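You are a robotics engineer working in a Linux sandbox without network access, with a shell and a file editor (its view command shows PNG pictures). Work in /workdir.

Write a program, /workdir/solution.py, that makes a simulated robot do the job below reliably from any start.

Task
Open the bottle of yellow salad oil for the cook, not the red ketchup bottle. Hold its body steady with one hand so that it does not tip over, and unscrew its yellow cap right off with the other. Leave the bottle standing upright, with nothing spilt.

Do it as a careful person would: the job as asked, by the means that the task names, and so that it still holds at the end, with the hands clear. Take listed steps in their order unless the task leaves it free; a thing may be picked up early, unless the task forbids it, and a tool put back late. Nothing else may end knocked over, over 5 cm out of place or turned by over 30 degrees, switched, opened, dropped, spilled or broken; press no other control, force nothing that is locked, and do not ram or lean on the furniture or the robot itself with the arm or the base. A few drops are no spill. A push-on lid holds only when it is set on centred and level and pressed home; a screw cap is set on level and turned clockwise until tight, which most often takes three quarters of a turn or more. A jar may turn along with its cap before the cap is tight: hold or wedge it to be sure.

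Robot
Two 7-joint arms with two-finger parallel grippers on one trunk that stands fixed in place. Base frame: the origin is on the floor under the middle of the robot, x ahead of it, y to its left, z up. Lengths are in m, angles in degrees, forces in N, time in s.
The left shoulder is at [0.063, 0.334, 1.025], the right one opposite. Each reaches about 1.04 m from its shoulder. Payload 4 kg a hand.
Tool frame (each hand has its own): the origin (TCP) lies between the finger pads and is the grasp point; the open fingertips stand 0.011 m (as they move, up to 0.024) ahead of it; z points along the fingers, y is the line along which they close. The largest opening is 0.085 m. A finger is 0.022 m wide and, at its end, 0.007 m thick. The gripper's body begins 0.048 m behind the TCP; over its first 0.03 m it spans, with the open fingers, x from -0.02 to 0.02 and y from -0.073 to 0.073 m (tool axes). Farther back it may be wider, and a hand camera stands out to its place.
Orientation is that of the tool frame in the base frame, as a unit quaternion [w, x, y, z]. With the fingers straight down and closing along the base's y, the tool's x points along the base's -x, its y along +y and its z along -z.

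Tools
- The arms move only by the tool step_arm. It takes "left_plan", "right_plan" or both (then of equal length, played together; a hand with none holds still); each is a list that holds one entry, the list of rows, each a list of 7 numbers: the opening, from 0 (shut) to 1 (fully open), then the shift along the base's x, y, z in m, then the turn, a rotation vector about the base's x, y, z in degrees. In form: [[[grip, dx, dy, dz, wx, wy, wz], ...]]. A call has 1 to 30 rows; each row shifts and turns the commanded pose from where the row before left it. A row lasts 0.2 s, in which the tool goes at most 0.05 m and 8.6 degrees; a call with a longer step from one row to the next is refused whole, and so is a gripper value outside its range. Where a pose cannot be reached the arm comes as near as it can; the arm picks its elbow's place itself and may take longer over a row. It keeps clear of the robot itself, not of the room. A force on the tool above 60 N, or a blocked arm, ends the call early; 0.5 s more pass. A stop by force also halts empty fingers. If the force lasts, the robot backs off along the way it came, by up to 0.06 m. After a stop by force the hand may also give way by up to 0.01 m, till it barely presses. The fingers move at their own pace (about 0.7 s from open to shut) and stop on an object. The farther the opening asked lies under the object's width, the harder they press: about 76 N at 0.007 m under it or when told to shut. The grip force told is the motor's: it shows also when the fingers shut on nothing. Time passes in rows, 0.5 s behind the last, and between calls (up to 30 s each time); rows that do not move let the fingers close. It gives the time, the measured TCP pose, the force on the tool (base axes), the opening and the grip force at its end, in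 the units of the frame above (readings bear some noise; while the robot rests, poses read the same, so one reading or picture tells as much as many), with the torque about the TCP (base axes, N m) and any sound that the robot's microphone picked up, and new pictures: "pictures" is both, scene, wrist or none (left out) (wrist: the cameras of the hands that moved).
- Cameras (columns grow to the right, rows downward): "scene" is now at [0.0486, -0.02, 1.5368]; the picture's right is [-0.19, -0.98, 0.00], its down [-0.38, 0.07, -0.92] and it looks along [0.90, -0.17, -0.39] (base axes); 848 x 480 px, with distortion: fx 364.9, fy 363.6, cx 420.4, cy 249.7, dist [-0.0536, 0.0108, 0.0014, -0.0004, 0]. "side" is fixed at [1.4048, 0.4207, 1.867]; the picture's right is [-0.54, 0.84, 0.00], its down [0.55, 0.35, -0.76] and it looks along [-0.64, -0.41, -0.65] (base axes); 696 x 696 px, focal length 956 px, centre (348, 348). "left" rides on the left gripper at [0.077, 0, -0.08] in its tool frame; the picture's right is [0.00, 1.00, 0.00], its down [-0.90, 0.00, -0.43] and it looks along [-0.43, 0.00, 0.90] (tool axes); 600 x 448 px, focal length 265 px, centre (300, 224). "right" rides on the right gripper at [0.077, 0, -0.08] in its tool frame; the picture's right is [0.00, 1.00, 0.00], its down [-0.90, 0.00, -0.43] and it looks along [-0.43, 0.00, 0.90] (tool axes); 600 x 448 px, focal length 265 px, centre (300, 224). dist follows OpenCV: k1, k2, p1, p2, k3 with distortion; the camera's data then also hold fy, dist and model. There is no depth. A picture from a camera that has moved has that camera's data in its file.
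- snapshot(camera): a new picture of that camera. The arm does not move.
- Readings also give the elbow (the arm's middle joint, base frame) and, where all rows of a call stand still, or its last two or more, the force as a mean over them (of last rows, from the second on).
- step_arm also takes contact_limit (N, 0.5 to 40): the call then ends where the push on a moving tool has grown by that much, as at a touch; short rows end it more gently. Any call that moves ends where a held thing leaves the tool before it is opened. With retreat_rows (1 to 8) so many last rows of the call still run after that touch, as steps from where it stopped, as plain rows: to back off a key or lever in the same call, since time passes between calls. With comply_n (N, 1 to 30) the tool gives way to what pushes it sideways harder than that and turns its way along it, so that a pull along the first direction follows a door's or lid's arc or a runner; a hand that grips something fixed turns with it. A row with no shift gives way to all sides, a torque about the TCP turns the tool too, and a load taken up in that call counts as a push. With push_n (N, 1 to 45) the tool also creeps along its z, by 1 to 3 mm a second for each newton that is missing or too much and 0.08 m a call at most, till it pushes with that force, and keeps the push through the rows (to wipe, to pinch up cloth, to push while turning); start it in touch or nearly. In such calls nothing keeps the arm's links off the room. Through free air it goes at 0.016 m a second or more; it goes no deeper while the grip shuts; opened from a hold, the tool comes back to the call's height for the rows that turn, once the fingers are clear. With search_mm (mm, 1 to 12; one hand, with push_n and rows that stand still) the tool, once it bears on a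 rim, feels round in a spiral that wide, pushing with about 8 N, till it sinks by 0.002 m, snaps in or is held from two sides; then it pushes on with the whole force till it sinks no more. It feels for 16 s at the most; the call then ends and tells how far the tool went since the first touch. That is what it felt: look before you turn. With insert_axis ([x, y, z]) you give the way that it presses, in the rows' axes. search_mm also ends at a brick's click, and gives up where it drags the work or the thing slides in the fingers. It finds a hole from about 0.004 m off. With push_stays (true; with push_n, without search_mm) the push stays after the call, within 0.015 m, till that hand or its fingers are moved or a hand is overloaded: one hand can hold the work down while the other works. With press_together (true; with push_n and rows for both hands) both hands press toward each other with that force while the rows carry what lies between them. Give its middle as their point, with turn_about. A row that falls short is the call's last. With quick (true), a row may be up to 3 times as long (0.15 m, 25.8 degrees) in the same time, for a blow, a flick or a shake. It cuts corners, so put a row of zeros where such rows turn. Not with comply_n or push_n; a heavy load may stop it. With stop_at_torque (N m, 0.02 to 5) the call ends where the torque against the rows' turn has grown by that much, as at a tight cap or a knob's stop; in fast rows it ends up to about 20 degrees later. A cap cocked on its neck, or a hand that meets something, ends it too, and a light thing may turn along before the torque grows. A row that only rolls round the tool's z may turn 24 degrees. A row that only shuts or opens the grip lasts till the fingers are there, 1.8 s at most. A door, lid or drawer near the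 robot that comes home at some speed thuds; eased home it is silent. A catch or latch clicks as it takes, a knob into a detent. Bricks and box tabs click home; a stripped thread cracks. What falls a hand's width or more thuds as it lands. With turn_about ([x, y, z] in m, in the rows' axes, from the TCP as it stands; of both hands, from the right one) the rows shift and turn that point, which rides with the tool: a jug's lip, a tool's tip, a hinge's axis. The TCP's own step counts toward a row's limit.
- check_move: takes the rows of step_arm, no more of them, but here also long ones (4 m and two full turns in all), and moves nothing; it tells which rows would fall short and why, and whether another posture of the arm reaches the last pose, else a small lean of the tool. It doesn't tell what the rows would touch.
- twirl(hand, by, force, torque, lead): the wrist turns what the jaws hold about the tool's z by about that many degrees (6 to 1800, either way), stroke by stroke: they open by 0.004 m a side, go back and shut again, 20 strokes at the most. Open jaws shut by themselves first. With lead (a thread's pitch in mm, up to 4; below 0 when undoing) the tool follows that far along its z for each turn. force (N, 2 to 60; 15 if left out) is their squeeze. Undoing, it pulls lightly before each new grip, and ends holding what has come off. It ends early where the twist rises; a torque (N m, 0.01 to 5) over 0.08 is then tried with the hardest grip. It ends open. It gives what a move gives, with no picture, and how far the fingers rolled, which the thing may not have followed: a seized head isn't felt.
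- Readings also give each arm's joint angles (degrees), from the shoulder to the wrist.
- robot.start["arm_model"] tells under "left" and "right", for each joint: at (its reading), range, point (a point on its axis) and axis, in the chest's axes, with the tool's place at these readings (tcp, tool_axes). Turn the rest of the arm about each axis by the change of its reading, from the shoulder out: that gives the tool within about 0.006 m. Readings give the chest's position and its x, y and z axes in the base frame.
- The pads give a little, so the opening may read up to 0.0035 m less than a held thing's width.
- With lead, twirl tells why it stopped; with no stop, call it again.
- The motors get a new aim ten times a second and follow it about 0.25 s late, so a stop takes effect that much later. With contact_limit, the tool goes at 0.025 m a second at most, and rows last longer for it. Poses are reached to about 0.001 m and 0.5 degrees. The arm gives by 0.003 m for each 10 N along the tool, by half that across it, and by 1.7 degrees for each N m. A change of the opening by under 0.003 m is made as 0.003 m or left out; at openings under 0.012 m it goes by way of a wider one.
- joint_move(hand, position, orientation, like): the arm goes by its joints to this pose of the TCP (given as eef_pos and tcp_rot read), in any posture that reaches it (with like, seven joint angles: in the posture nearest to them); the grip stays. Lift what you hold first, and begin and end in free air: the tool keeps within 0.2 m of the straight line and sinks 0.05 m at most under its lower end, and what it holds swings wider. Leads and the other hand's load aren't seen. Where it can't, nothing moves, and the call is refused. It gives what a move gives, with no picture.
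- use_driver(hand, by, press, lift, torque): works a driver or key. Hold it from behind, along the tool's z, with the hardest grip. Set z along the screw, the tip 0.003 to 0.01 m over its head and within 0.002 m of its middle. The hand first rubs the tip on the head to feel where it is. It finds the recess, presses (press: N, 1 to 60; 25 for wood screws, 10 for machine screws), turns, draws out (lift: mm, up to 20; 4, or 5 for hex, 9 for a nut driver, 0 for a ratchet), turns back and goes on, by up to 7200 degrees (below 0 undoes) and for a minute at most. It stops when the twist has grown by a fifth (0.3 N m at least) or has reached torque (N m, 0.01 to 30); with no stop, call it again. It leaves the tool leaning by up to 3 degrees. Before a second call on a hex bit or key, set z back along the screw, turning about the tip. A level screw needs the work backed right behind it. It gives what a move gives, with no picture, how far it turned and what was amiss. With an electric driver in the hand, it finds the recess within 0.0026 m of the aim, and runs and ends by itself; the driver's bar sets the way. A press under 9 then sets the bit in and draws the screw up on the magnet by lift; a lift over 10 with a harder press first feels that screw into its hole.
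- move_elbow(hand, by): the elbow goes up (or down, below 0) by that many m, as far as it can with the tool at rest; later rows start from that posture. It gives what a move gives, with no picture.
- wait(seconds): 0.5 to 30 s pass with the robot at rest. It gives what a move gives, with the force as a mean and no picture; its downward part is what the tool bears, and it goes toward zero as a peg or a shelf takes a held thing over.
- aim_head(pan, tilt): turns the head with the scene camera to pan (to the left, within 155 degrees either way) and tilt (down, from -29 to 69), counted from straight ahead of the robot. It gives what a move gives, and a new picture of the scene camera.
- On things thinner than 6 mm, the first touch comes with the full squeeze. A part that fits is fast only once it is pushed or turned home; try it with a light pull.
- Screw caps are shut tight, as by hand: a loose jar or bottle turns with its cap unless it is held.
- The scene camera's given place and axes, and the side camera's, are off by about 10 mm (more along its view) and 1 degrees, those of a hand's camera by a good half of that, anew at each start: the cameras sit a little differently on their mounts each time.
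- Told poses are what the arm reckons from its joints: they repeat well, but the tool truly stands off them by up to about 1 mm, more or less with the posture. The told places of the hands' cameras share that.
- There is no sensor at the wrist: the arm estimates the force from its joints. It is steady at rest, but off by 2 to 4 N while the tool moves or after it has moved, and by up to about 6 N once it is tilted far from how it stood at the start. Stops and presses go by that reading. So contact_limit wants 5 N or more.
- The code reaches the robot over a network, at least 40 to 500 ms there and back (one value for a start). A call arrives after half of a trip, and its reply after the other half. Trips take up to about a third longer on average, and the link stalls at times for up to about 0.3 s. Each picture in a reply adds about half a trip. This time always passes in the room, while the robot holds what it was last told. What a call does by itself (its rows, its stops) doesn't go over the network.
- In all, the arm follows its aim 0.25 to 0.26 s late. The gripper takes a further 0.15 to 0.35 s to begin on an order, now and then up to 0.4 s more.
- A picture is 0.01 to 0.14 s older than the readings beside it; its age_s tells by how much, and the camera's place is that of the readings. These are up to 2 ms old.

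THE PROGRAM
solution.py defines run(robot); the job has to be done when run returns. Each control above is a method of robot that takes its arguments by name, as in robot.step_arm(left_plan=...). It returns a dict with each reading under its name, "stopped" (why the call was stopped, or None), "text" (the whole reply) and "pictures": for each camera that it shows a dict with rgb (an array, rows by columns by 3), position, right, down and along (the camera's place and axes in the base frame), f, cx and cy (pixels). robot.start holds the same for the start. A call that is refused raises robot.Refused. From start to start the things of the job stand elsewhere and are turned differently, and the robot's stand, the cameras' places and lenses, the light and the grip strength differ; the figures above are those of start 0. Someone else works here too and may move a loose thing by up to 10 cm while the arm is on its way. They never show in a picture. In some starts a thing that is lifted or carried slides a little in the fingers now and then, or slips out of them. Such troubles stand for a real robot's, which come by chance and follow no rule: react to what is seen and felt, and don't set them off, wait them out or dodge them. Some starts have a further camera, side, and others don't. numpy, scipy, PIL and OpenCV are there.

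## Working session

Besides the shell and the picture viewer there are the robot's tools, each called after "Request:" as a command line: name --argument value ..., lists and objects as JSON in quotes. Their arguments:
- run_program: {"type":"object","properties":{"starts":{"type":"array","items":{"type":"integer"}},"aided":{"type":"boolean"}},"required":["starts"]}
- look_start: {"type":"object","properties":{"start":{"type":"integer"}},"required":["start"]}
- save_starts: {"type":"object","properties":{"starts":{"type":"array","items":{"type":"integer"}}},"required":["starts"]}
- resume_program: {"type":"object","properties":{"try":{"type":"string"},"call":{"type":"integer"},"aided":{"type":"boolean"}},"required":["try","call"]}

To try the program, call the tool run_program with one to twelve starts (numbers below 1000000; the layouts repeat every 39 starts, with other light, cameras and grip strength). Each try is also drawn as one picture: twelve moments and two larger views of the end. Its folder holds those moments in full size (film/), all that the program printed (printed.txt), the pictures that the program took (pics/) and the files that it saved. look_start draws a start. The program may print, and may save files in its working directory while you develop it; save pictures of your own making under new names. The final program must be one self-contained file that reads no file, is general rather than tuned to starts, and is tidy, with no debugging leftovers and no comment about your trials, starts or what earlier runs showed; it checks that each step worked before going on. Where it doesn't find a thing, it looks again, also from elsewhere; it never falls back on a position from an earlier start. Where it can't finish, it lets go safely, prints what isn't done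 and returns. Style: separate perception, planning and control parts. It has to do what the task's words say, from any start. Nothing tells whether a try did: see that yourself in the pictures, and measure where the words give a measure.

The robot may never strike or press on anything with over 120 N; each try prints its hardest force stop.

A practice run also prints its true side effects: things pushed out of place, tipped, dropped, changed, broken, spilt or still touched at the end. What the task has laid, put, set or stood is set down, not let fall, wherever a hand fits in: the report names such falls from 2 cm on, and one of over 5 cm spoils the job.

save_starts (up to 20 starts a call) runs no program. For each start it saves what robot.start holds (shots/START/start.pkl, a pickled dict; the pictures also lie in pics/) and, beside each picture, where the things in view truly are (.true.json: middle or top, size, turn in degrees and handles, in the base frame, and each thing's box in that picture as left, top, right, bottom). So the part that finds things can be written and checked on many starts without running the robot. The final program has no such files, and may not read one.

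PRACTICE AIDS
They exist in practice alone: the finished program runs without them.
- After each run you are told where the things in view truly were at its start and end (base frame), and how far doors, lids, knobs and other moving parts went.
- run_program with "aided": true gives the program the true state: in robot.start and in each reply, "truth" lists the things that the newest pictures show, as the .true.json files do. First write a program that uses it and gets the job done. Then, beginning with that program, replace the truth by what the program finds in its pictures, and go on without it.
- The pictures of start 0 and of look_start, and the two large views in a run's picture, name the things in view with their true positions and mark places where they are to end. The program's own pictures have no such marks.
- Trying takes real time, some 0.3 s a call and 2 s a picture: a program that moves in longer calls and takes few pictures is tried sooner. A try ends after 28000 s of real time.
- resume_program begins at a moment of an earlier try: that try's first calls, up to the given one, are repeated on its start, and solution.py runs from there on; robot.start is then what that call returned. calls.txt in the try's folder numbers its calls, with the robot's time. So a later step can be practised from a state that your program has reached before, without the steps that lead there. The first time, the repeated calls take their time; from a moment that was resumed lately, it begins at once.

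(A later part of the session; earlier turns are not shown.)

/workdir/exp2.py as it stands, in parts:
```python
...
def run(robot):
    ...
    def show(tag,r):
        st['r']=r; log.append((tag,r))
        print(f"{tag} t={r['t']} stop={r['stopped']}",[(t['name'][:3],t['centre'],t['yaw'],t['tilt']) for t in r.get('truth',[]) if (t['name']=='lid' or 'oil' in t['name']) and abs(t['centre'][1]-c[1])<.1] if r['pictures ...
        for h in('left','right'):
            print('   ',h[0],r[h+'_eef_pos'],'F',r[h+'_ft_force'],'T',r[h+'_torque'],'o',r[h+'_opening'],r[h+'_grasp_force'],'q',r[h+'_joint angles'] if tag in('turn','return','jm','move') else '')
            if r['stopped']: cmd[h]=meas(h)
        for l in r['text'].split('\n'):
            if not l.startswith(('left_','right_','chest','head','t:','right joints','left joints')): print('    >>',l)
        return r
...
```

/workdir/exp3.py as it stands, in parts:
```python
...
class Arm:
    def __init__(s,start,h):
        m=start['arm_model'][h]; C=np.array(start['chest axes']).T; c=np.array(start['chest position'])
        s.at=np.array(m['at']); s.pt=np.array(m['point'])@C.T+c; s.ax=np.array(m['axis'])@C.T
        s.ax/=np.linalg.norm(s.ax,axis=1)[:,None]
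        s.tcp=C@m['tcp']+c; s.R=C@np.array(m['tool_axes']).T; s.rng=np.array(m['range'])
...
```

View /tmp/a.png

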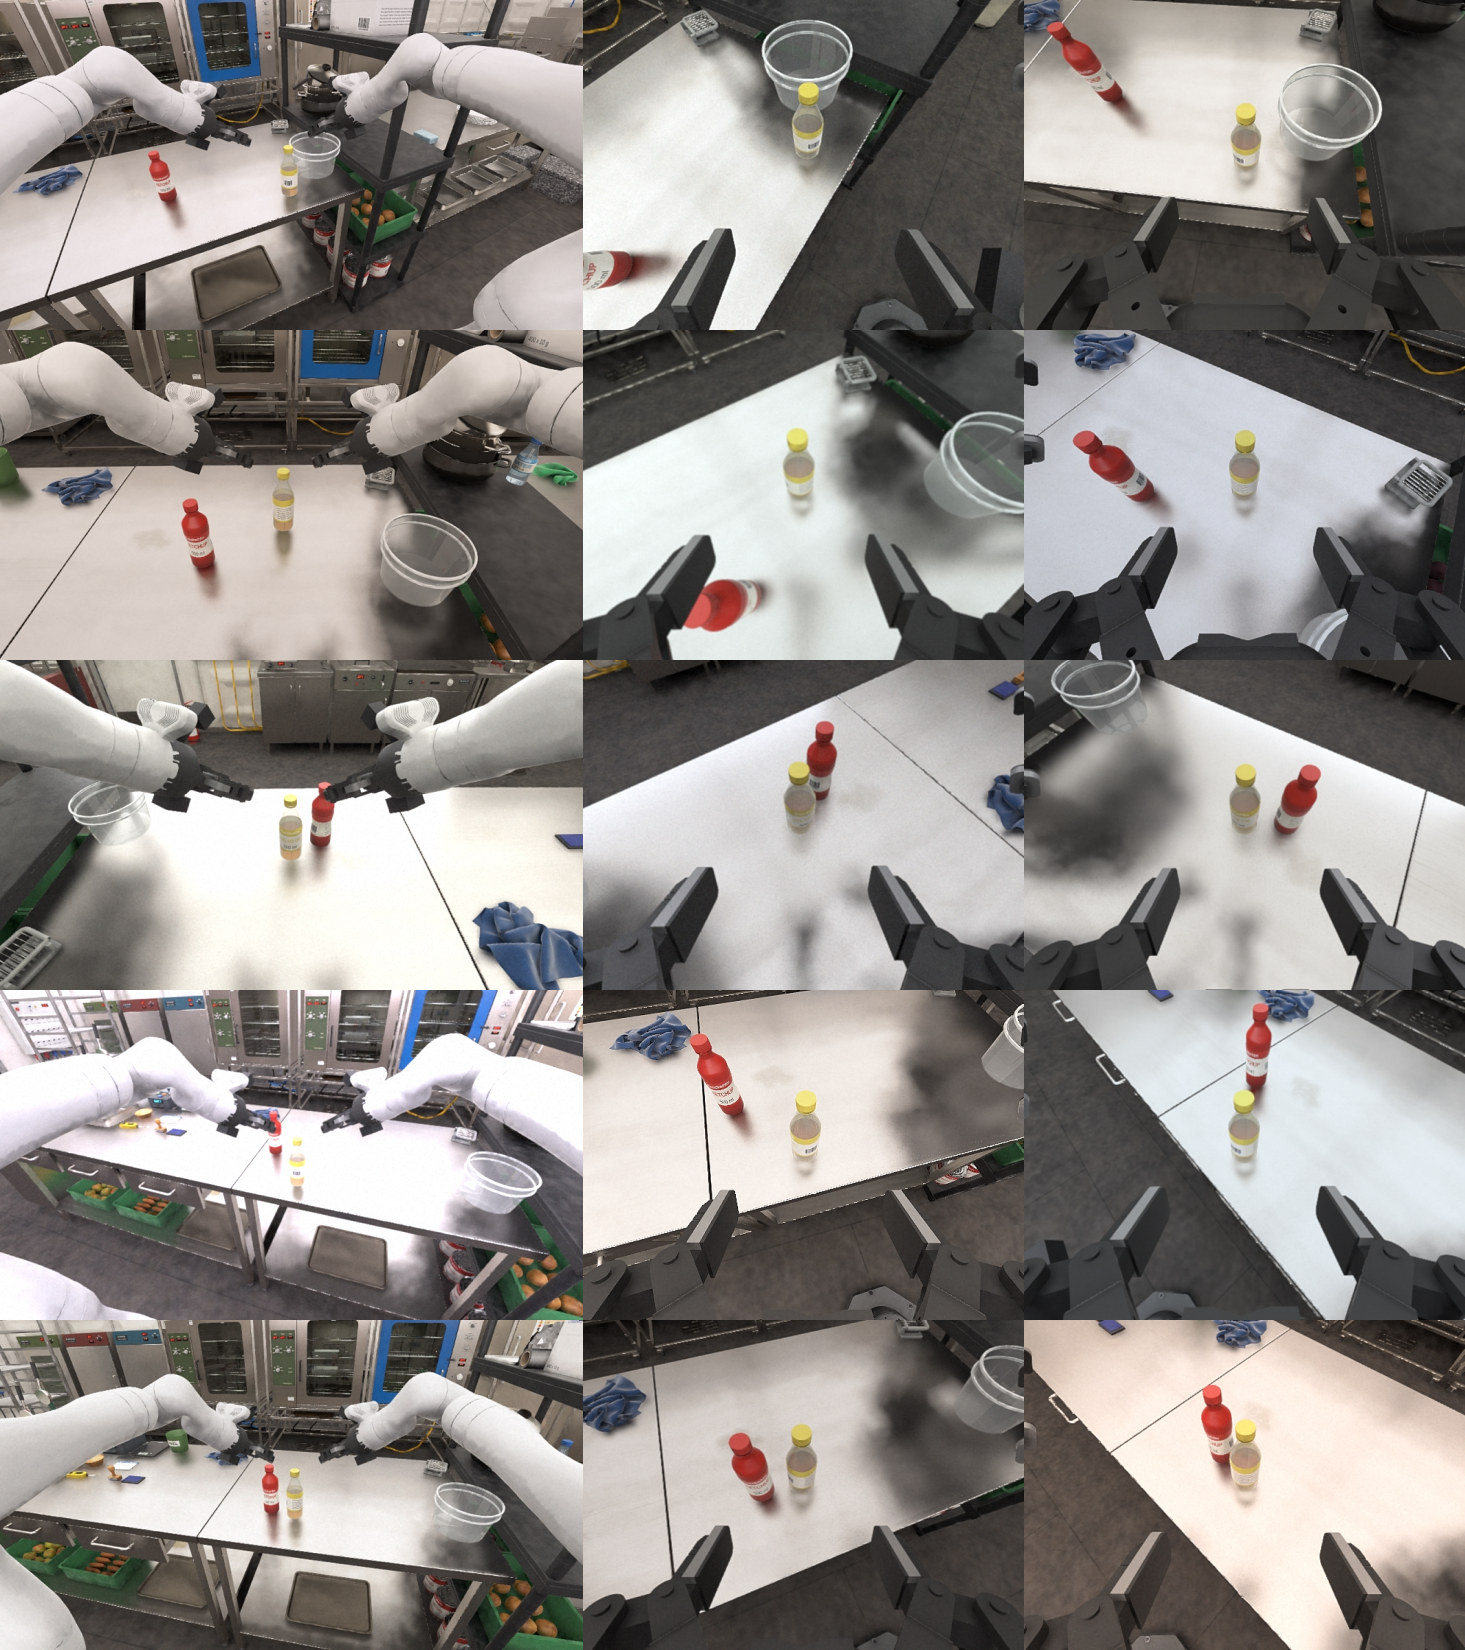

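```bash
mkdir -p /workdir/parts; cd /workdir; cat > parts/a_head.py <<'E'
"""Open the salad oil bottle.

One hand holds the bottle where it stands. The other takes the cap from the side, swings round the
bottle's axis stroke by stroke until the cap lifts off, and sets it down on the counter.

Lengths are in m and angles in degrees, in the base frame unless said otherwise.
"""
import itertools
from dataclasses import dataclass, replace

import cv2
import numpy as np
from scipy import ndimage
from scipy.optimize import least_squares
from scipy.spatial.transform import Rotation

HANDS = ("left", "right")
UP = np.array([0.0, 0.0, 1.0])

# The things, with heights counted from the counter. The ketchup bottle has the oil bottle's shape.
BOTTLE_RADIUS = 0.032
BOTTLE_HEIGHT = 0.201
BAND_LEVEL = 0.112          # middle of the label's yellow band
CAP_LEVEL = 0.193           # middle of the shut cap
CAP_RADIUS = 0.017
CAP_HEIGHT = 0.016
TUB_RADIUS = 0.104
TUB_HEIGHT = 0.132

# The gripper, in the tool frame.
MAX_OPENING = 0.085
FINGER_HALF_WIDTH = 0.011
STRIP_Y = (0.0441, 0.0501)  # the light strip on the side of an open finger
STRIP_Z = (-0.0265, 0.011)


class Unfinished(Exception):
    """The job cannot go on; the message says why."""


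def heading(azimuth):
    """Level unit vectors that point to these azimuths."""
    a = np.radians(azimuth)
    return np.stack([np.cos(a), np.sin(a), np.zeros_like(a)], axis=-1)


def azimuth_of(vector):
    return float(np.degrees(np.arctan2(vector[1], vector[0])))


def circle(radius, count):
    return radius * heading(np.arange(count) * 360.0 / count)


def grid(*axes):
    """All combinations of the axes' values, one to a row."""
    return np.stack(np.meshgrid(*axes, indexing="ij"), axis=-1).reshape(-1, len(axes))


E
cat > parts/b_perc.py <<'E'
# ======================================================================================
# Perception
# ======================================================================================

class View:
    """A picture, freed of distortion and colour cast, with its pinhole camera."""

    def __init__(self, picture, mount_error=np.zeros(6)):
        self.focal = np.array([picture["f"], picture.get("fy", picture["f"])])
        self.centre = np.array([picture["cx"], picture["cy"]]) - 0.5
        self.told_position = np.array(picture["position"], float)
        self.told_axes = np.array([picture[axis] for axis in ("right", "down", "along")], float)
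        self.mount(mount_error)
        rgb = np.ascontiguousarray(picture["rgb"], np.float32)
        if picture.get("dist") is not None:
            matrix = np.diag([*self.focal, 1.0])
            matrix[:2, 2] = self.centre
            rgb = cv2.undistort(rgb, matrix, np.array(picture["dist"], float))
        top, low = rgb.max(axis=2), rgb.min(axis=2)
        neutral = rgb[(top > 90) & (top < 245) & (low > 0.75 * top)]
        cast = neutral.mean(axis=0) if len(neutral) > 500 else np.ones(3, np.float32)
        self.rgb = rgb * (cast.mean() / cast)
        self.grey = self.rgb.mean(axis=2)
        red, green, blue = np.moveaxis(cv2.GaussianBlur(self.rgb, (0, 0), 0.6), 2, 0)
        self.yellow = (np.minimum(red, green) - blue - 0.7 * np.abs(red - green)) / (np.maximum(red, green) + 20)
        self.red = (red - np.maximum(green, blue) - np.abs(green - blue)) / (red + 20)

    def mount(self, error):
        """Puts the camera off its told place by a shift and a rotation vector (rad) in its own axes."""
        self.position = self.told_position + error[:3] @ self.told_axes
        self.axes = Rotation.from_rotvec(error[3:]).as_matrix() @ self.told_axes

    def project(self, points):
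        local = (np.asarray(points) - self.position) @ self.axes.T
        return self.centre + self.focal * local[..., :2] / np.maximum(local[..., 2:], 1e-6)

    def ray(self, pixel):
        """The direction through a pixel, scaled to a depth of 1."""
        return np.append((pixel - self.centre) / self.focal, 1.0) @ self.axes

    def read(self, image, points):
        """The image's values where these points show, and 0 outside of it."""
        return sample(image, self.project(points))

    def shows(self, points, border=2):
        pixels = self.project(points)
        return np.all((pixels > border) & (pixels < np.array(self.grey.shape[::-1]) - 1 - border), axis=-1)


def sample(image, pixels):
    return ndimage.map_coordinates(image, [pixels[..., 1], pixels[..., 0]], order=1, output=np.float32)


def find_edges(image, pixels, normals, span):
    """Where the image falls most steeply along each normal within span pixels, and how steeply."""
    steps = np.arange(-span, span + 0.01, 0.25)
    profiles = sample(image, pixels[:, None] + steps[:, None] * normals[:, None])
    fall = -ndimage.gaussian_filter1d(profiles, 3.0, axis=1, order=1, mode="nearest") * 4
    return pixels + steps[fall.argmax(axis=1), None] * normals, fall.max(axis=1)


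def strip_outline():
    """Points on the edges of both light finger strips, each with the edge's outward and own direction."""
    (inner, outer), (rear, tip) = STRIP_Y, STRIP_Z
    across, along = np.array([0.0, 1, 0]), np.array([0.0, 0, 1])
    edges = [((inner, z), -across, along) for z in np.linspace(rear + 0.002, tip - 0.002, 8)]
    edges += [((outer, z), across, along) for z in np.linspace(rear + 0.002, rear + 0.022, 5)]
    edges += [((y, rear), -along, across) for y in np.linspace(inner + 0.001, outer - 0.001, 6)]
    one = np.array([[(FINGER_HALF_WIDTH, *place), out, run] for place, out, run in edges])
    return np.moveaxis(np.concatenate([one, one * [1, -1, 1]]), 1, 0)


def find_mount_error(picture, tcp, axes):
    """How a hand's camera sits off its told place, by the strips on the open fingers; None if unclear."""
    view = View(picture)
    light = np.log(view.grey + 15)
    points, outward, run = (part @ axes.T for part in strip_outline())
    points += tcp
    across, along = np.arange(-0.014, 0.0141, 0.001), np.arange(-0.024, 0.0241, 0.0015)
    shifts = grid(across, across, along)
    moved = points - (shifts @ view.axes)[:, None]
    soft = cv2.GaussianBlur(light, (0, 0), 1.2)
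    contrast = view.read(soft, moved - 0.0012 * outward) - view.read(soft, moved + 0.0012 * outward)
    error = np.append(shifts[np.tanh(contrast / 0.4).sum(axis=1).argmax()], np.zeros(3))
    spread = np.array([0.004, 0.004, 0.007, *np.radians([0.35] * 3)])
    for span in (4, 2.5):
        view.mount(error)
        pixels = view.project(points)
        normals = (view.project(points + 1e-4 * run) - pixels)[:, ::-1] * [1, -1]
        sign = np.sign(np.sum(normals * (view.project(points + 1e-4 * outward) - pixels), axis=1))
        normals *= (sign / np.linalg.norm(normals, axis=1))[:, None]
        found, steepness = find_edges(view.grey, pixels, normals, span)

        def misfit(trial):
            view.mount(trial)
            return np.append(np.sum((view.project(points) - found) * normals, axis=1) / 0.7, trial / spread)

        fit = least_squares(misfit, error, x_scale=spread, loss="soft_l1")
        error = fit.x
    matched = (np.abs(fit.fun[:-6]) < 1.5) & (steepness > 1.5)
    return error if matched.mean() > 0.7 else None


@dataclass
class Sighting:
    """The cap's outline in one view, as its extent in a fan of directions, and the place it implies."""
    view: View
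    extent: np.ndarray
    place: np.ndarray

    FAN = circle(1.0, 16)[:, :2]
    RIMS = np.concatenate([circle(CAP_RADIUS, 48) + UP * level for level in (CAP_HEIGHT / 2, -CAP_HEIGHT / 2)])

    def misfit(self, place):
        """In pixels. The lower side counts less, since the neck's ring or a reflection runs into it."""
        outline = self.view.project(place + self.RIMS)
        trust = np.where(self.FAN[:, 1] > 0.2, 0.15, 1.0)
        return trust * ((outline @ self.FAN.T).max(axis=0) - self.extent)


def cap_like_blobs(view):
    """Sightings of all whole yellow blobs that have the outline of a level cap."""
    mask = cv2.morphologyEx((view.yellow > 0.17).astype(np.uint8), cv2.MORPH_OPEN, np.ones((3, 3), np.uint8))
    labels, _ = ndimage.label(mask)
    for index, box in enumerate(ndimage.find_objects(labels), start=1):
        if any(part.start < 2 or part.stop > size - 2 for part, size in zip(box, mask.shape)):
            continue
        box = tuple(slice(part.start - 2, part.stop + 2) for part in box)
        blob = labels[box] == index
        if blob.sum() < 30:
            continue
        patch = view.yellow[box] * ndimage.binary_dilation(blob, iterations=2)
        fine = cv2.resize(patch, None, fx=4, fy=4) > 0.5 * np.percentile(patch[blob], 75)
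        pixels = (np.argwhere(fine)[:, ::-1] + 0.5) / 4 - 0.5 + [box[1].start, box[0].start]
        depth = view.focal[0] * 2 * CAP_RADIUS / np.ptp(pixels[:, 0])
        sighting = Sighting(view, (pixels @ Sighting.FAN.T).max(axis=0),
                            view.position + depth * view.ray(pixels.mean(axis=0)))
        fit = least_squares(sighting.misfit, sighting.place, x_scale=0.01)
        hull = cv2.convexHull(view.project(fit.x + Sighting.RIMS).astype(np.float32))
        filled = fine.sum() / 16 / max(cv2.contourArea(hull), 1.0)
        if np.abs(fit.fun).max() < 0.7 + 0.035 * np.ptp(pixels[:, 0]) and 0.8 < filled < 1.35:
            yield replace(sighting, place=fit.x)


def label_match(view, caps):
    """How well an upright oil bottle's label shows under caps at these places, up to 1."""
    facing = azimuth_of(view.position - caps[0])
    front = BOTTLE_RADIUS * heading(facing + np.linspace(-60, 60, 7))
    beside = 1.45 * BOTTLE_RADIUS * heading(facing + np.array([-90.0, 90.0]))

    def yellow_at(offsets, level):
        points = caps[:, None] + offsets + UP * (level - CAP_LEVEL)
        return np.clip(view.read(view.yellow, points) / 0.3, 0, 1).mean(axis=1)

    band = np.mean([yellow_at(front, BAND_LEVEL + step) for step in (-0.005, 0, 0.005)], axis=0)
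    around = yellow_at(front, BAND_LEVEL + 0.025) + yellow_at(front, BAND_LEVEL - 0.04) + yellow_at(beside, BAND_LEVEL)
    return band - 0.5 * around


def sight_bottle(view):
    """The cap that sits over the oil bottle's label, or None."""
    best, best_match = None, 0.3
    for sighting in cap_like_blobs(view):
        caps = view.position + np.linspace(0.8, 1.25, 46)[:, None] * (sighting.place - view.position)
        match = label_match(view, caps)
        place = caps[match > match.max() - 0.05].mean(axis=0)
        if match.max() > best_match and np.linalg.norm(place[:2]) < 1.5:
            best, best_match = replace(sighting, place=place), match.max()
    return best


def triangulate(sightings):
    """The cap's place from several sightings, or None if they don't agree on one."""
    fit = least_squares(lambda place: np.concatenate([s.misfit(place) for s in sightings]),
                        sightings[0].place, x_scale=0.01)
    return fit.x if np.abs(fit.fun).max() < 6 else None


E
cat parts/a_head.py parts/b_perc.py > dev.py
cat > t1.py <<'E'
import pickle,glob,json,time
from dev import *
np.set_printoptions(precision=1,suppress=True,linewidth=200)
E=[]
for i in range(39):
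    s=pickle.load(open(f'shots/{i}/start.pkl','rb'))
    t=[t for f in glob.glob(f'shots/{i}/pics/*.true.json') for t in json.load(open(f))['things'] if 'oil' in t['name']][0]
    cap=np.array([*t['centre'][:2],1.073]); v=View(s['pictures']['scene']); g=sight_bottle(v)
    if g is None: print(i,'NONE'); continue
    E.append([*((g.place-cap)*1000),label_match(v,g.place[None])[0]*100])
E=np.array(E);print('head err mean',E.mean(0),'sd',E.std(0),'min',E.min(0),'max',E.max(0))
for f in sorted(glob.glob('runs/005_*/log.pkl')):
    log=pickle.load(open(f,'rb')); t=[t for t in log[0]['truth'] if 'oil' in t['name']][0]; cap=np.array([*t['centre'][:2],1.073])
    S=[];S0=[]
    for h,r in zip(HANDS,log[2:]):
        p=r['pictures'][h]; t0=time.time()
        e=find_mount_error(p,np.array(log[1][h+'_eef_pos']),Rotation.from_quat(log[1][h+'_tcp_rot'],scalar_first=True).as_matrix())
        if e is None: print(f,h,'no calib'); continue
        v=View(p,e); g=sight_bottle(v)
        if g is None: print(f,h,'no cap'); continue
        S.append(g); S0.append(sight_bottle(View(p)))
        one=triangulate([g])
        print(f[9:16],h[0],e[:3]*1000,np.degrees(e[3:]),'single err(cam axes)',v.axes@(one-cap)*1000,round(time.time()-t0,2))
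    a=triangulate(S);b=triangulate(S0)
    print('      both',None if a is None else (a-cap)*1000,'uncal',None if b is None else (b-cap)*1000)
E
python3 t1.py
```

```text
35 NONE
head err mean [-10.7   0.2   8.8  81.1] sd [15.5 11.2 12.1  6.5] min [-40.7 -21.1 -17.2  65.9] max [22.8 38.9 31.6 91.2]
start11 l [  4.8  -5.5 -15.4] [ 0.1  0.  -0.1] single err(cam axes) [ 0.4  2.5 -9.8] 0.28
start11 r [ 0.9  3.3 -7.9] [ 0.2 -0.3 -0.2] single err(cam axes) [-0.  -1.4  9.5] 0.22
      both [-0.3 -0.4 -0.8] uncal [ 3.3  4.6 -7.7]
start12 l [-1.1  0.  -2.8] [ 0.2  0.1 -0.4] single err(cam axes) [ -0.7   5.6 -21.4] 0.22
start12 r [-4.3 -5.1 -1.8] [-0.   0.2  0.3] single err(cam axes) [ 0.3 -2.9  9.6] 0.22
      both [ 0.1 -0.6  2.4] uncal [ 2.3 -6.8 -4.9]
start16 l [ 3.  -2.9  2.9] [ 0.1 -0.1 -0.9] single err(cam axes) [  0.5  10.  -24.5] 0.22
runs/005_start16/log.pkl right no calib
      both [-10.2  16.3  18.2] uncal [-7.9 21.7 20. ]
start2/ l [3.3 3.5 0.3] [ 0.2 -0.3 -0.2] single err(cam axes) [ 0.1 -1.1  9.8] 0.23
start2/ r [ 3.8 -1.9  2.6] [ 0.1 -0.3 -0.1] single err(cam axes) [ 0.5 -1.  14.5] 0.22
      both [ 0.6 -0.7 -4.6] uncal [ 0.   3.9 -1.3]
start24 l [7.6 1.3 6.5] [ 0.1 -0.3 -0.3] single err(cam axes) [-0.9 -7.1 13.6] 0.22
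start24 r [-0.7  2.9 -5.6] [ 0.1 -0.   0. ] single err(cam axes) [-0.5 -3.2  7. ] 0.22
      both [-0.   0.2  2.1] uncal [ 9.9  4.5 -2.9]
start29 l [2.9 0.6 0.2] [ 0.2 -0.1  0.1] single err(cam axes) [ 0.6 -1.   4.8] 0.27
runs/005_start29/log.pkl right no calib
      both [ 2.2 -2.  -4. ] uncal [ 5.1 -0.2 -2.8]
start3/ l [ 1.1 -1.  -3.2] [ 0. -0. -0.] single err(cam axes) [-2.7 -1.8 10.4] 0.22
runs/005_start3/log.pkl right no calib
      both [ 6.4  0.9 -8.8] uncal [  7.4   2.  -12. ]
start31 l [-2.5 -4.1 -7.1] [0.  0.1 0.4] single err(cam axes) [-3.  -6.1 13.9] 0.22
runs/005_start31/log.pkl right no calib
      both [ 11.   -3.9 -10.1] uncal [  8.2  -6.7 -18.2]
start33 l [6.  0.9 6.6] [ 0.  -0.3 -0.4] single err(cam axes) [ 0.8 -1.1  7.2] 0.22
start33 r [-3.4 -2.7 -2.3] [-0.  0.  0.] single err(cam axes) [-1.  -3.3 11. ] 0.21
      both [-1.8  0.2  0.5] uncal [  9.5   1.4 -10. ]
runs/005_start35/log.pkl left no calib
start35 r [0.7 4.9 3. ] [ 0.1 -0.3 -0.3] single err(cam axes) [1.4 2.3 0.9] 0.21
      both [ 0.2 -2.3 -1.8] uncal [0.3 2.4 3.6]
runs/005_start37/log.pkl left no calib
start37 r [  1.1   1.7 -12.2] [0.  0.2 0.5] single err(cam axes) [ 1.2 -2.4  7.5] 0.21
      both [ 5.3 -0.8 -5.8] uncal [ 12.2  -1.  -16.1]
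start8/ l [-2.9 -1.7  4.9] [ 0.  -0.1 -0.2] single err(cam axes) [-1.1 -4.6  6.4] 0.22
start8/ r [-4.1  1.4  2.9] [0.  0.1 0. ] single err(cam axes) [ 0.1 -4.8 12.1] 0.23
      both [1.4 0.2 0.1] uncal [ 3.7 -2.5  0.4]
```

```bash
cd /workdir; cat > t2.py <<'E'
import pickle,re
src=open('dev.py').read().replace("return error if matched.mean() > 0.7 else None","return error,matched,found,view.project(points)")
exec(src)
ims=[]
for i,h in((16,'right'),(29,'right'),(3,'right'),(31,'right'),(35,'left'),(37,'left')):
    log=pickle.load(open(f'runs/005_start{i}/log.pkl','rb')); p=log[2+HANDS.index(h)]['pictures'][h]
    e,m,f,u=find_mount_error(p,np.array(log[1][h+'_eef_pos']),Rotation.from_quat(log[1][h+'_tcp_rot'],scalar_first=True).as_matrix())
    print(i,(e[:3]*1000).round(1),np.degrees(e[3:]).round(2),m.mean(),log[1][h+'_opening'])
    big=cv2.resize(p['rgb'][:,:,::-1].copy(),None,fx=2,fy=2,interpolation=cv2.INTER_CUBIC)
    for a,b,k in zip(f,u,m):
        cv2.circle(big,tuple(((a+.5)*2).astype(int)),1,(0,255,0),-1);cv2.circle(big,tuple(((b+.5)*2).astype(int)),2,(255,0,0) if k else (0,0,255),1)
    ims.append(big[500:,160:1040])
cv2.imwrite('/tmp/a.png',np.vstack([np.hstack(ims[i:i+2]) for i in(0,2,4)]))
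E
python3 t2.py
```

```text
16 [-1.6 -0.8 -7.3] [0.21 0.15 0.76] 0.6842105263157895 0.0852
29 [ 1.1 -0.6  9.2] [0.19 0.14 0.12] 0.631578947368421 0.0852
3 [-0.3 -3.2  5.1] [0.14 0.22 0.09] 0.6052631578947368 0.0851
31 [-1.9  4.3 -6.9] [0.33 0.09 0.18] 0.631578947368421 0.0853
35 [-3.7  2.9  1.5] [0.06 0.09 0.11] 0.6842105263157895 0.0853
37 [-5.4 -9.3 13.6] [0.02 0.36 0.25] 0.5789473684210527 0.085
```

View /tmp/a.png

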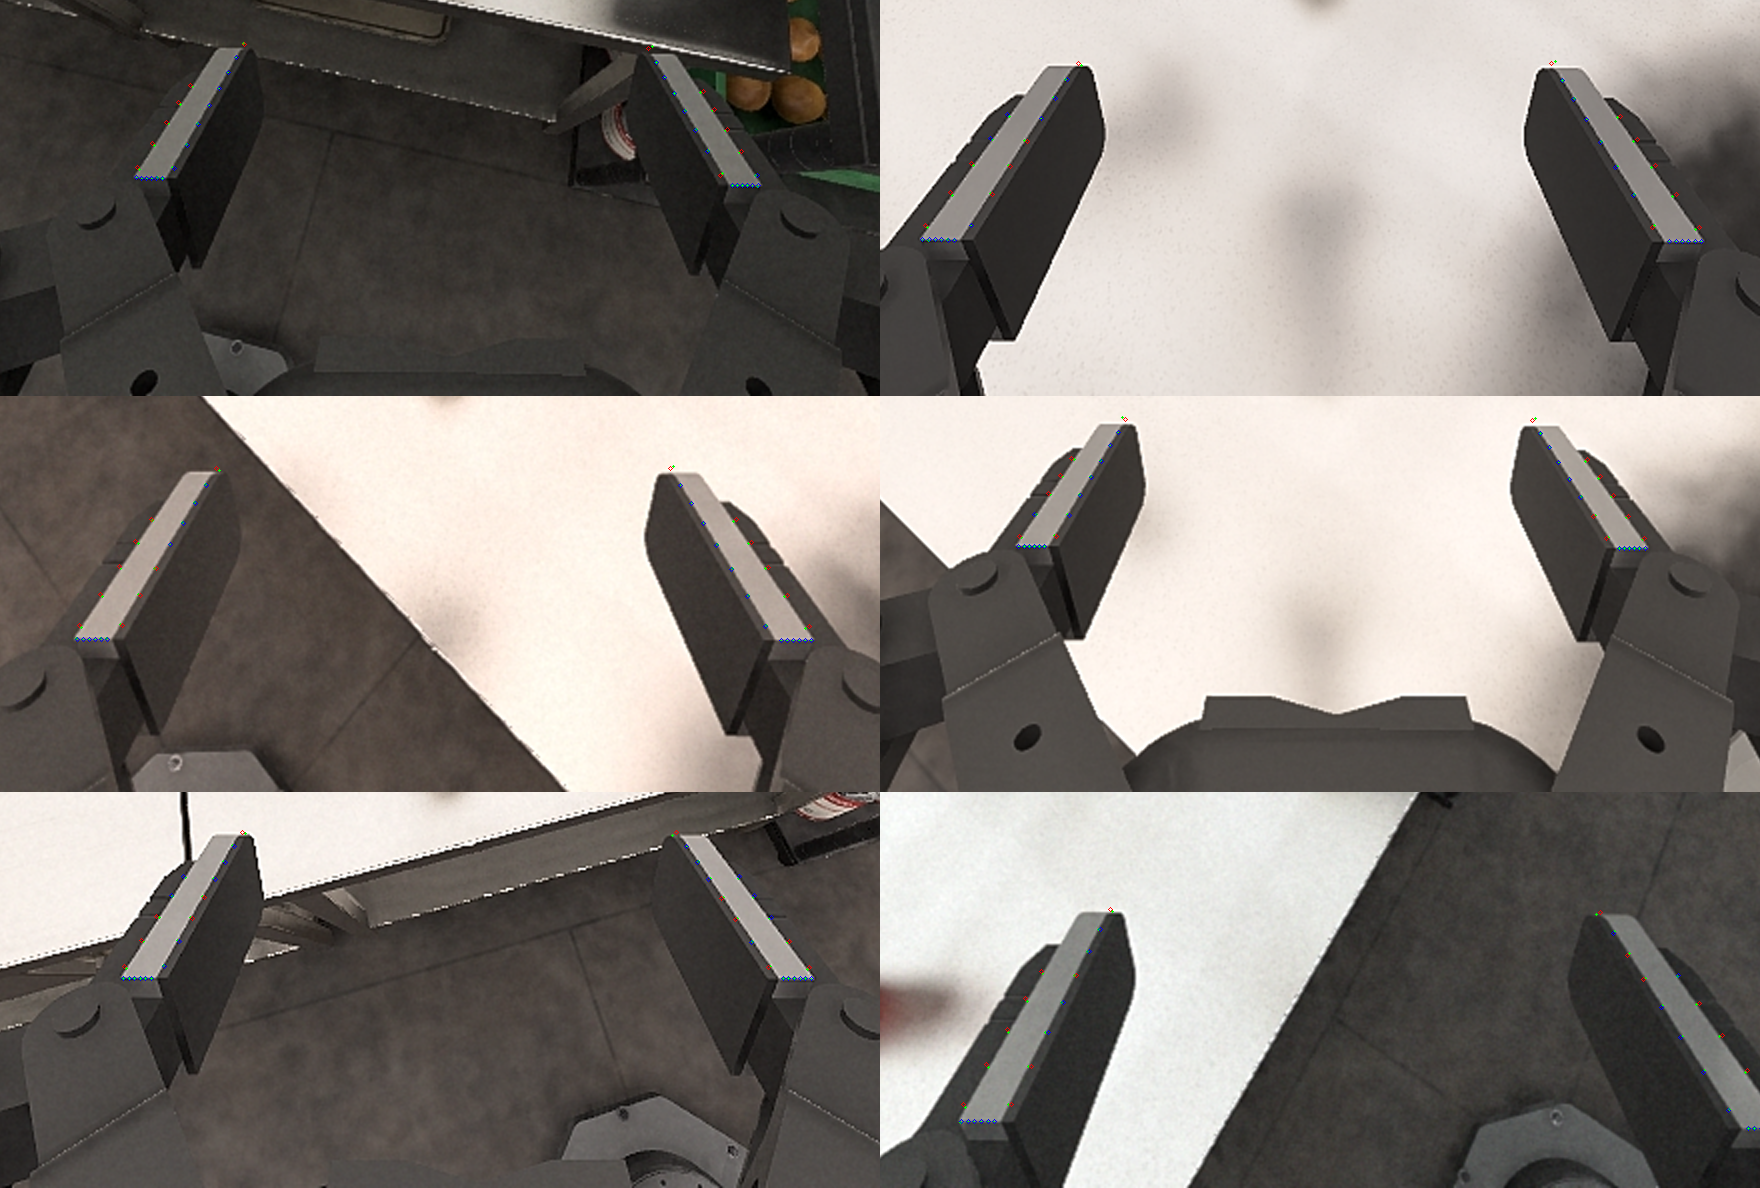

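```bash
cd /workdir; cat > t3.py <<'E'
import pickle,re,glob
src=open('dev.py').read().replace("return error if matched.mean() > 0.7 else None","return error,normals,found").replace("STRIP_Z = (-0.0265, 0.011)","STRIP_Z = (-0.0265, 0.007)")
exec(src)
D=[]
for f in sorted(glob.glob('runs/005_*/log.pkl')):
    log=pickle.load(open(f,'rb')); t=[t for t in log[0]['truth'] if 'oil' in t['name']][0]; cap=np.array([*t['centre'][:2],1.073])
    for h,r in zip(HANDS,log[2:]):
        p=r['pictures'][h]; tcp=np.array(log[1][h+'_eef_pos']);R=Rotation.from_quat(log[1][h+'_tcp_rot'],scalar_first=True).as_matrix()
        e,n,fo=find_mount_error(p,tcp,R); v=View(p,e); D.append((v,e,n,fo,tcp,R,sight_bottle(v),cap))
P0,out,_=strip_outline()
kind=np.array(([0]*8+[1]*5+[2]*6)*2)
spread=np.array([.004,.004,.007,*np.radians([.35]*3)])
def F(x,parts=False):
    g=x[:6];res=[];A=[];B=[]
    P=P0+out*g[kind][:,None]+[g[3],0,0]; P[:,1]+=np.sign(P0[:,1])*(P0[:,2]+.0265)*g[5]*10
    for k,(v,e,n,fo,tcp,R,s,cap) in enumerate(D):
        e=x[6+6*k:12+6*k]; v.mount(e)
        a=np.sum((v.project(P@R.T+tcp)-fo)*n,1); b=s.misfit(cap+[0,0,g[4]]); c=np.array([b[0]-b[8],2*b[12]-b[0]-b[8]])/2
        res+=[a/.3,c/.7,e/spread];A.append(a);B.append(b)
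    return (np.array(A),np.array(B)) if parts else np.concatenate(res+[[g[4]/.0005]])
x=least_squares(F,np.r_[np.zeros(6),np.concatenate([d[1] for d in D])],x_scale=1e-3,loss='soft_l1',max_nfev=15).x
np.set_printoptions(precision=2,suppress=True,linewidth=200)
print('inner out, outer out, rear out, x, capz, slope',x[:6]*1000); E=x[6:].reshape(-1,6)*[1000,1000,1000,57.3,57.3,57.3]; print(E.mean(0),E.std(0))
A,B=F(x,True); print(A.mean(0),A.std()); print(B.mean(0),B.std(0))
E
python3 t3.py; python3 - <<'E'
import pickle,cv2,numpy as np
from dev import *
s=pickle.load(open('shots/35/start.pkl','rb')); v=View(s['pictures']['scene'])
np.set_printoptions(linewidth=250)
print((v.yellow[226:280:2,300:334:2]*100).astype(int)); print(v.rgb[235,310],v.rgb[265,316])
print([(b.place,label_match(v,b.place[None])) for b in cap_like_blobs(v)])
E
```

```text
inner out, outer out, rear out, x, capz, slope [ 2.86 -4.05  3.41  5.   -0.07 -0.17]
[ 0.14 -0.81 -0.17  0.12 -0.03 -0.  ] [3.3  3.27 6.3  0.3  0.22 0.36]
[-0.01  0.02 -0.01  0.01  0.04 -0.04 -0.04 -0.    0.01  0.   -0.02  0.   -0.02  0.05  0.01  0.01  0.02 -0.01 -0.21  0.01  0.02  0.05  0.    0.02 -0.02 -0.03 -0.    0.05  0.04 -0.01 -0.   -0.07  0.05
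  0.03  0.03 -0.   -0.   -0.17] 0.1348134226555805
[ 0.52  0.05 -0.08 -0.24 -0.28 -0.27 -0.14 -0.02  0.12  0.21  0.26  0.16  0.32  0.29  0.49  0.57] [0.78 0.13 0.11 0.09 0.09 0.07 0.08 0.1  0.64 0.69 0.69 0.62 0.57 0.64 0.72 0.77]
[[ -8  -6  -5  -2   0   0  -2  -5  -7  -8  -8  -8  -7  -7  -8  -7  -8]
 [ -6  -1   4   7   8   8   7   4  -4  -8  -8  -8  -7  -8  -8  -8  -8]
 [ -4   5  10  10  11  12  15  17   3  -6  -8  -8  -8  -7  -8  -8  -8]
 [ -1  12  16  17  19  23  34  32  11  -6  -8  -8  -8  -8  -8  -8  -8]
 [ -2  22  38  39  40  40  39  33  15  -6  -8  -8  -7  -8  -8  -8  -8]
 [ -4  19  36  39  39  38  34  27  13  -6  -8  -8  -8  -8  -8  -8  -8]
 [ -6   5  26  30  29  26  22  17   0  -7  -8  -8  -8  -8  -8  -8  -8]
 [ -7  -7   3  13  15  12   5  -3  -7  -8  -8  -8  -8  -7  -7  -8  -8]
 [ -8  -7  -7  -4  -3  -5  -6  -8  -8  -7  -8  -8  -8  -8  -8  -8  -7]
 [ -7  -7  -8  -7  -7  -8  -8  -7  -8  -8  -8  -8  -8  -8  -9  -8  -7]
 [ -8  -8  -8  -8  -8  -8  -8  -8  -7  -8  -8  -8  -8  -8  -8  -8  -7]
 [ -8  -7  -7  -8  -7  -7  -8  -8  -7  -6  -6  -7  -8  -8  -8  -8  -8]
 [ -8  -8  -8  -8  -8  -7  -7  -6  -4  -1  -1  -4  -7  -8  -8  -8  -8]
 [ -8  -8  -7  -6  -3  -2  -1   1   1   2   2   2   0  -7  -7  -8  -8]
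 [ -7  -8  -4   0   1   0   0   1   1   2   3   4   3  -1  -6  -8  -8]
 [ -8  -7   0   2   1   0   0   1   3   2   1   1   4   4  -3  -7  -8]
 [ -6  -4   1   3   3   3   0   1   0   0   0   2   7  16   3  -6  -7]
 [ -7  -2   4   2   1   1   0  -1   0   0   1   7  19  26  12  -6  -8]
 [ -7  -2  10   6   1   1   1   1   4   9  17  27  35  35  16  -6  -8]
 [ -8  -2  17  28  22  20  21  23  29  33  39  41  41  34  13  -6  -8]
 [ -8  -3  16  33  38  38  39  39  42  45  47  44  38  25   0  -7  -8]
 [ -8  -6   6  29  40  42  43  43  45  43  42  35  19   1  -6  -8  -8]
 [ -8  -7  -4   8  22  30  34  34  32  26  15   5  -2  -6  -8  -8  -8]
 [ -8  -7  -7  -5  -2   1   4   4   0  -1  -4  -6  -7  -7  -8  -7  -8]
 [ -7  -7  -8  -8  -8  -8  -7  -7  -8  -7  -8  -8  -7  -8  -8  -8  -8]
 [ -8  -7  -7  -8  -8  -8  -8  -8  -8  -8  -8  -8  -8  -8  -8  -8  -8]
 [ -7  -8  -7  -7  -8  -8  -8  -8  -8  -8  -8 -10  -9  -8  -8  -8  -8]]
[235.47244  223.89986  112.165535] [245.798   249.50606 137.35504]
[]
```

```bash
cd /workdir; sed -i 's/return (np.array(A),np.array(B)) if parts else np.concatenate(res+\[\[g\[4\]\/.0005\]\])/return (np.array(A),np.array(B)) if parts else np.concatenate(res+[[g[4]\/.0005,g[3]*1e6,g[5]*1e6]])/' t3.py; python3 t3.py
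python3 - <<'E'
s=open('parts/b_perc.py').read()
s=s.replace("""        self.rgb = rgb * (cast.mean() / cast)
        self.grey = self.rgb.mean(axis=2)
        red, green, blue = np.moveaxis(cv2.GaussianBlur(self.rgb, (0, 0), 0.6), 2, 0)
""","""        rgb = np.minimum(rgb * (cast.max() / cast), 255)
        self.grey = rgb.mean(axis=2)
        red, green, blue = np.moveaxis(cv2.GaussianBlur(rgb, (0, 0), 0.6), 2, 0)
""")
s=s[:s.index("@dataclass\nclass Sighting")]+'''FAN = circle(1.0, 16)[:, :2]
CAP_RIMS = np.concatenate([circle(CAP_RADIUS, 48) + UP * level for level in (CAP_HEIGHT / 2, -CAP_HEIGHT / 2)])


@dataclass
class Sighting:
    """A yellow blob, as its extent in a fan of directions, and where it is if it is the cap."""
    view: View
    extent: np.ndarray
    place: np.ndarray
    cap_shaped: bool = True

    def misfit(self, place):
        """In pixels. The neck's ring runs into the cap's lower side, and glare may eat its upper one."""
        trust = np.where(FAN[:, 1] > 0.2, 0.15, np.where(FAN[:, 1] < -0.2, float(self.cap_shaped), 1.0))
        return trust * ((self.view.project(place + CAP_RIMS) @ FAN.T).max(axis=0) - self.extent)


def yellow_blobs(view):
    """Sightings of the yellow blobs that lie wholly in the view."""
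    mask = cv2.morphologyEx((view.yellow > 0.15).astype(np.uint8), cv2.MORPH_OPEN, np.ones((3, 3), np.uint8))
    labels, _ = ndimage.label(mask)
    above_half = view.yellow - np.maximum(0.5 * ndimage.maximum_filter(view.yellow, 5), 0.08)
    for index, box in enumerate(ndimage.find_objects(labels), start=1):
        if any(part.start < 2 or part.stop > size - 2 for part, size in zip(box, mask.shape)):
            continue
        box = tuple(slice(part.start - 2, part.stop + 2) for part in box)
        blob = labels[box] == index
        patch = np.where(ndimage.binary_dilation(blob, iterations=2), above_half[box], -0.1)
        pixels = (np.argwhere(cv2.resize(patch, None, fx=4, fy=4) > 0)[:, ::-1] + 0.5) / 4 - 0.5
        area = len(pixels) / 16
        if area < 30:
            continue
        pixels += [box[1].start, box[0].start]
        width = np.ptp(pixels[:, 0])
        guess = view.position + view.ray(pixels.mean(axis=0)) * view.focal[0] * 2 * CAP_RADIUS / width
        sighting = Sighting(view, (pixels @ FAN.T).max(axis=0), guess)
        fit = least_squares(sighting.misfit, guess, x_scale=0.01)
        cap_area = cv2.contourArea(cv2.convexHull(view.project(fit.x + CAP_RIMS).astype(np.float32)))
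        shaped = np.abs(fit.fun).max() < 0.7 + 0.035 * width and 0.8 * cap_area < area < 1.3 * cap_area
        yield replace(sighting, place=fit.x if shaped else guess, cap_shaped=shaped)


def label_match(view, caps):
    """How well an upright oil bottle's label shows under caps at these places, up to 1."""
    facing = azimuth_of(view.position - caps[0])
    front = BOTTLE_RADIUS * heading(facing + np.linspace(-60, 60, 7))
    beside = 1.45 * BOTTLE_RADIUS * heading(facing + np.array([-90.0, 90.0]))

    def yellow_at(offsets, level):
        points = caps[:, None] + offsets + UP * (level - CAP_LEVEL)
        return np.clip(view.read(view.yellow, points) / 0.3, 0, 1).mean(axis=1)

    band = np.mean([yellow_at(front, BAND_LEVEL + step) for step in (-0.005, 0, 0.005)], axis=0)
    above, below = yellow_at(front, BAND_LEVEL + 0.025), yellow_at(front, BAND_LEVEL - 0.04)
    return band - 0.5 * (above + below + yellow_at(beside, BAND_LEVEL))


def spot_bottle(view):
    """Roughly where the oil bottle's cap is, from one view: a yellow blob over the label. Or None."""
    best, best_match = None, 0.5
    for sighting in yellow_blobs(view):
        caps = view.position + np.linspace(0.8, 1.25, 46)[:, None] * (sighting.place - view.position)
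        match = label_match(view, caps) + 0.1 * sighting.cap_shaped
        place = caps[match > match.max() - 0.05].mean(axis=0)
        if match.max() > best_match and np.linalg.norm(place - view.position) < 1.6:
            best, best_match = place, match.max()
    return best


def locate_cap(views, near):
    """The place near this one on which both views' sightings of the shut cap agree, or None."""
    blobs = [[s for s in yellow_blobs(view) if np.all(np.abs(s.place - near) < [0.25, 0.25, 0.09])] for view in views]
    best, best_misfit = None, 2.5
    for pair in itertools.product(*blobs):
        fit = least_squares(lambda place: np.concatenate([s.misfit(place) for s in pair]), pair[0].place, x_scale=0.01)
        misfit = np.sqrt(np.mean(fit.fun ** 2)) + 0.7 * sum(not s.cap_shaped for s in pair)
        if misfit < best_misfit and max(label_match(view, fit.x[None])[0] for view in views) > 0.4:
            best, best_misfit = fit.x, misfit
    return best


def places_round(foot, reach, step):
    span = np.arange(-reach, reach, step)
    return foot + grid(span, span, [0.0])


def find_ketchup(views, foot):
    """Where the red bottle stands on the counter round this place, or None."""
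    places = places_round(foot, 0.6, 0.006)
    score = np.zeros(len(places))
    for view in views:
        red = cv2.GaussianBlur(np.clip(view.red / 0.3, 0, 1), (0, 0), 3)
        upper = [view.read(red, places + UP * level) for level in (0.13, 0.15, 0.17, 0.185, 0.195)]
        score += np.mean(upper, axis=0) + 0.3 * view.read(red, places + UP * 0.015)
        score -= 0.5 * view.read(red, places + UP * (BOTTLE_HEIGHT + 0.035))
    return places[score > score.max() - 0.05].mean(axis=0) if score.max() > 0.9 else None


def find_tub(views, foot):
    """Where the clear tub stands on the counter round this place, by its light rim, or None."""
    places = places_round(foot, 0.6, 0.005)
    rim = circle(TUB_RADIUS, 36) + UP * TUB_HEIGHT
    best, best_score = None, 0.45
    for view in views:
        light = np.sqrt(view.grey)
        xx, xy, yy = (ndimage.gaussian_filter(light, 1.6, order=order) for order in ((0, 2), (1, 1), (2, 0)))
        shown = places[view.shows(places + UP * TUB_HEIGHT)]
        pixels = view.project(shown[:, None] + rim)
        run = np.roll(pixels, 1, axis=1) - np.roll(pixels, -1, axis=1)
        double_angle = 2 * np.arctan2(run[..., 1], run[..., 0])
        ridge = sample(xx - yy, pixels) * np.cos(double_angle) + sample(2 * xy, pixels) * np.sin(double_angle)
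        score = np.tanh(ridge / 0.04).mean(axis=1)
        if len(shown) and score.max() > best_score:
            best, best_score = shown[score.argmax()], score.max()
    return best


'''
open('parts/b_perc.py','w').write(s)
E
```

```text
inner out, outer out, rear out, x, capz, slope [ 0.15 -0.98 -0.78  0.   -0.11 -0.  ]
[ 0.12 -0.19  0.95 -0.03 -0.04  0.01] [3.58 3.52 6.7  0.34 0.27 0.38]
[-0.01  0.02 -0.01  0.    0.04 -0.04 -0.04  0.    0.02  0.01 -0.02 -0.   -0.03  0.05  0.02  0.02  0.02  0.   -0.21  0.01  0.03  0.05  0.    0.02 -0.03 -0.04 -0.01  0.06  0.05 -0.01 -0.   -0.06  0.06
  0.04  0.04  0.    0.   -0.16] 0.1308997167841265
[ 0.52  0.05 -0.08 -0.24 -0.28 -0.26 -0.13 -0.01  0.19  0.29  0.33  0.22  0.36  0.32  0.5   0.59] [0.69 0.11 0.09 0.07 0.08 0.06 0.07 0.1  0.59 0.63 0.6  0.53 0.47 0.55 0.64 0.69]
```

```bash
cd /workdir; sed -i 's/STRIP_Y = (0.0441, 0.0501)/STRIP_Y = (0.0440, 0.0491)/; s/STRIP_Z = (-0.0265, 0.011)/STRIP_Z = (-0.0257, 0.008)/' parts/a_head.py
sed -i 's/across, along = np.arange(-0.014, 0.0141, 0.001), np.arange(-0.024, 0.0241, 0.0015)/across, along = np.linspace(-0.016, 0.016, 33), np.linspace(-0.027, 0.027, 37)/; s/axis=1) \/ 0.7, trial \/ spread/axis=1) \/ 0.4, trial \/ spread/; s/(np.abs(fit.fun\[:-6\]) < 1.5)/(np.abs(fit.fun[:-6]) < 2)/' parts/b_perc.py
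cat parts/a_head.py parts/b_perc.py > dev.py
cat > t1.py <<'E'
import pickle,glob,json,time
exec(open('dev.py').read().replace("        if len(shown) and score.max() > best_score:","        SC.append(round(float(score.max()),2))\n        if len(shown) and score.max() > best_score:"))
np.set_printoptions(precision=1,suppress=True,linewidth=200)
E=[]
for i in range(39):
    s=pickle.load(open(f'shots/{i}/start.pkl','rb'))
    t=[t for f in glob.glob(f'shots/{i}/pics/*.true.json') for t in json.load(open(f))['things'] if 'oil' in t['name']][0]
    cap=np.array([*t['centre'][:2],1.073]); v=View(s['pictures']['scene']); g=spot_bottle(v)
    if g is None: print(i,'NONE'); continue
    E.append([*((g-cap)*1000),label_match(v,g[None])[0]*100])
E=np.array(E);print('head err mean',E.mean(0),'sd',E.std(0),'min',E.min(0),'max',E.max(0))
ims=[]
for f in sorted(glob.glob('runs/005_*/log.pkl')):
    log=pickle.load(open(f,'rb')); T={t['name']:np.array(t['centre']) for r in log for t in r['truth']}; cap=np.array([*T['salad oil bottle'][:2],1.073])
    V=[];SC=[]
    for h,r in zip(HANDS,log[2:]):
        p=r['pictures'][h]
        e=find_mount_error(p,np.array(log[1][h+'_eef_pos']),Rotation.from_quat(log[1][h+'_tcp_rot'],scalar_first=True).as_matrix())
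        if e is None: print(f,h,'no calib'); e=np.zeros(6)
        V.append(View(p,e))
    a=locate_cap(V,cap); hv=View(log[1]['pictures']['scene']); V.append(hv); t0=time.time()
    foot=a-UP*CAP_LEVEL; k=find_ketchup(V,foot); u=find_tub(V,foot)
    err=lambda p,n: None if p is None else ((p-T[n])[:2]*1000 if n in T else 'at %.2f %.2f'%tuple(p[:2]))
    print(f[14:16],(a-cap)*1000,'ket',err(k,'ketchup bottle'),'tub',err(u,'clear round tub'),SC,T.get('clear round tub',np.zeros(2))[:2]*100,round(time.time()-t0,1))
E
python3 t1.py
```

```text
head err mean [-12.2   0.1   9.7  81.3] sd [15.4 11.  11.9  6.5] min [-44.4 -20.8 -13.6  66. ] max [21.1 38.9 30.2 91.5]
11 [-1.  -0.2  0.1] ket [-12.5 -17.2] tub at 0.82 -0.63 [1.0, 0.74, 0.72] [0. 0.] 0.6
12 [-0.  -0.7  1.6] ket at 0.95 0.03 tub [-0.   1.3] [1.0, 0.81, 0.91] [ 81.5 -61.3] 0.5
16 [-0.8 -0.3 -0.3] ket at 1.00 -0.04 tub at 0.88 -0.60 [1.0, 1.0, 0.82] [0. 0.] 0.5
2/ [ 1.2  0.1 -3. ] ket [ 7.2 -3.9] tub at 1.17 0.38 [0.4, 0.41, 0.77] [0. 0.] 0.6
24 [ 0.9  0.  -0.2] ket [-6.1  5. ] tub [-0.1 19. ] [0.58, 0.45, 1.0] [ 53.1 -34.3] 0.5
29 [-0.9  1.   0.6] ket [-14.9 -28. ] tub [196.1 952. ] [0.42, 0.42, 0.59] [ 49.6 -48.3] 0.5
3/ [ 2.3  1.  -3.7] ket [-11.7 -16. ] tub at 1.34 0.57 [0.44, 0.38, 0.61] [0. 0.] 0.6
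31 [ 1.2  0.9 -2.5] ket [-12.8  -1.1] tub at 0.84 -0.55 [0.53, 0.45, 1.0] [0. 0.] 0.6
33 [-1.1 -0.3 -0.3] ket [-16.1   5.7] tub at 0.75 0.58 [0.41, 0.67, 0.69] [0. 0.] 0.5
35 [ 0.1 -0.6 -1.8] ket at 0.89 0.47 tub at 0.85 0.62 [0.43, 0.39, 0.7] [0. 0.] 0.6
37 [-4.5 -0.2  2.7] ket at 0.92 0.01 tub [-10.5  -0.2] [1.0, 0.99, 0.95] [ 84.3 -57.4] 0.5
8/ [0.6 0.6 0.3] ket [-7.2 -6.8] tub at 0.91 -0.45 [0.47, 0.53, 1.0] [0. 0.] 0.6
```

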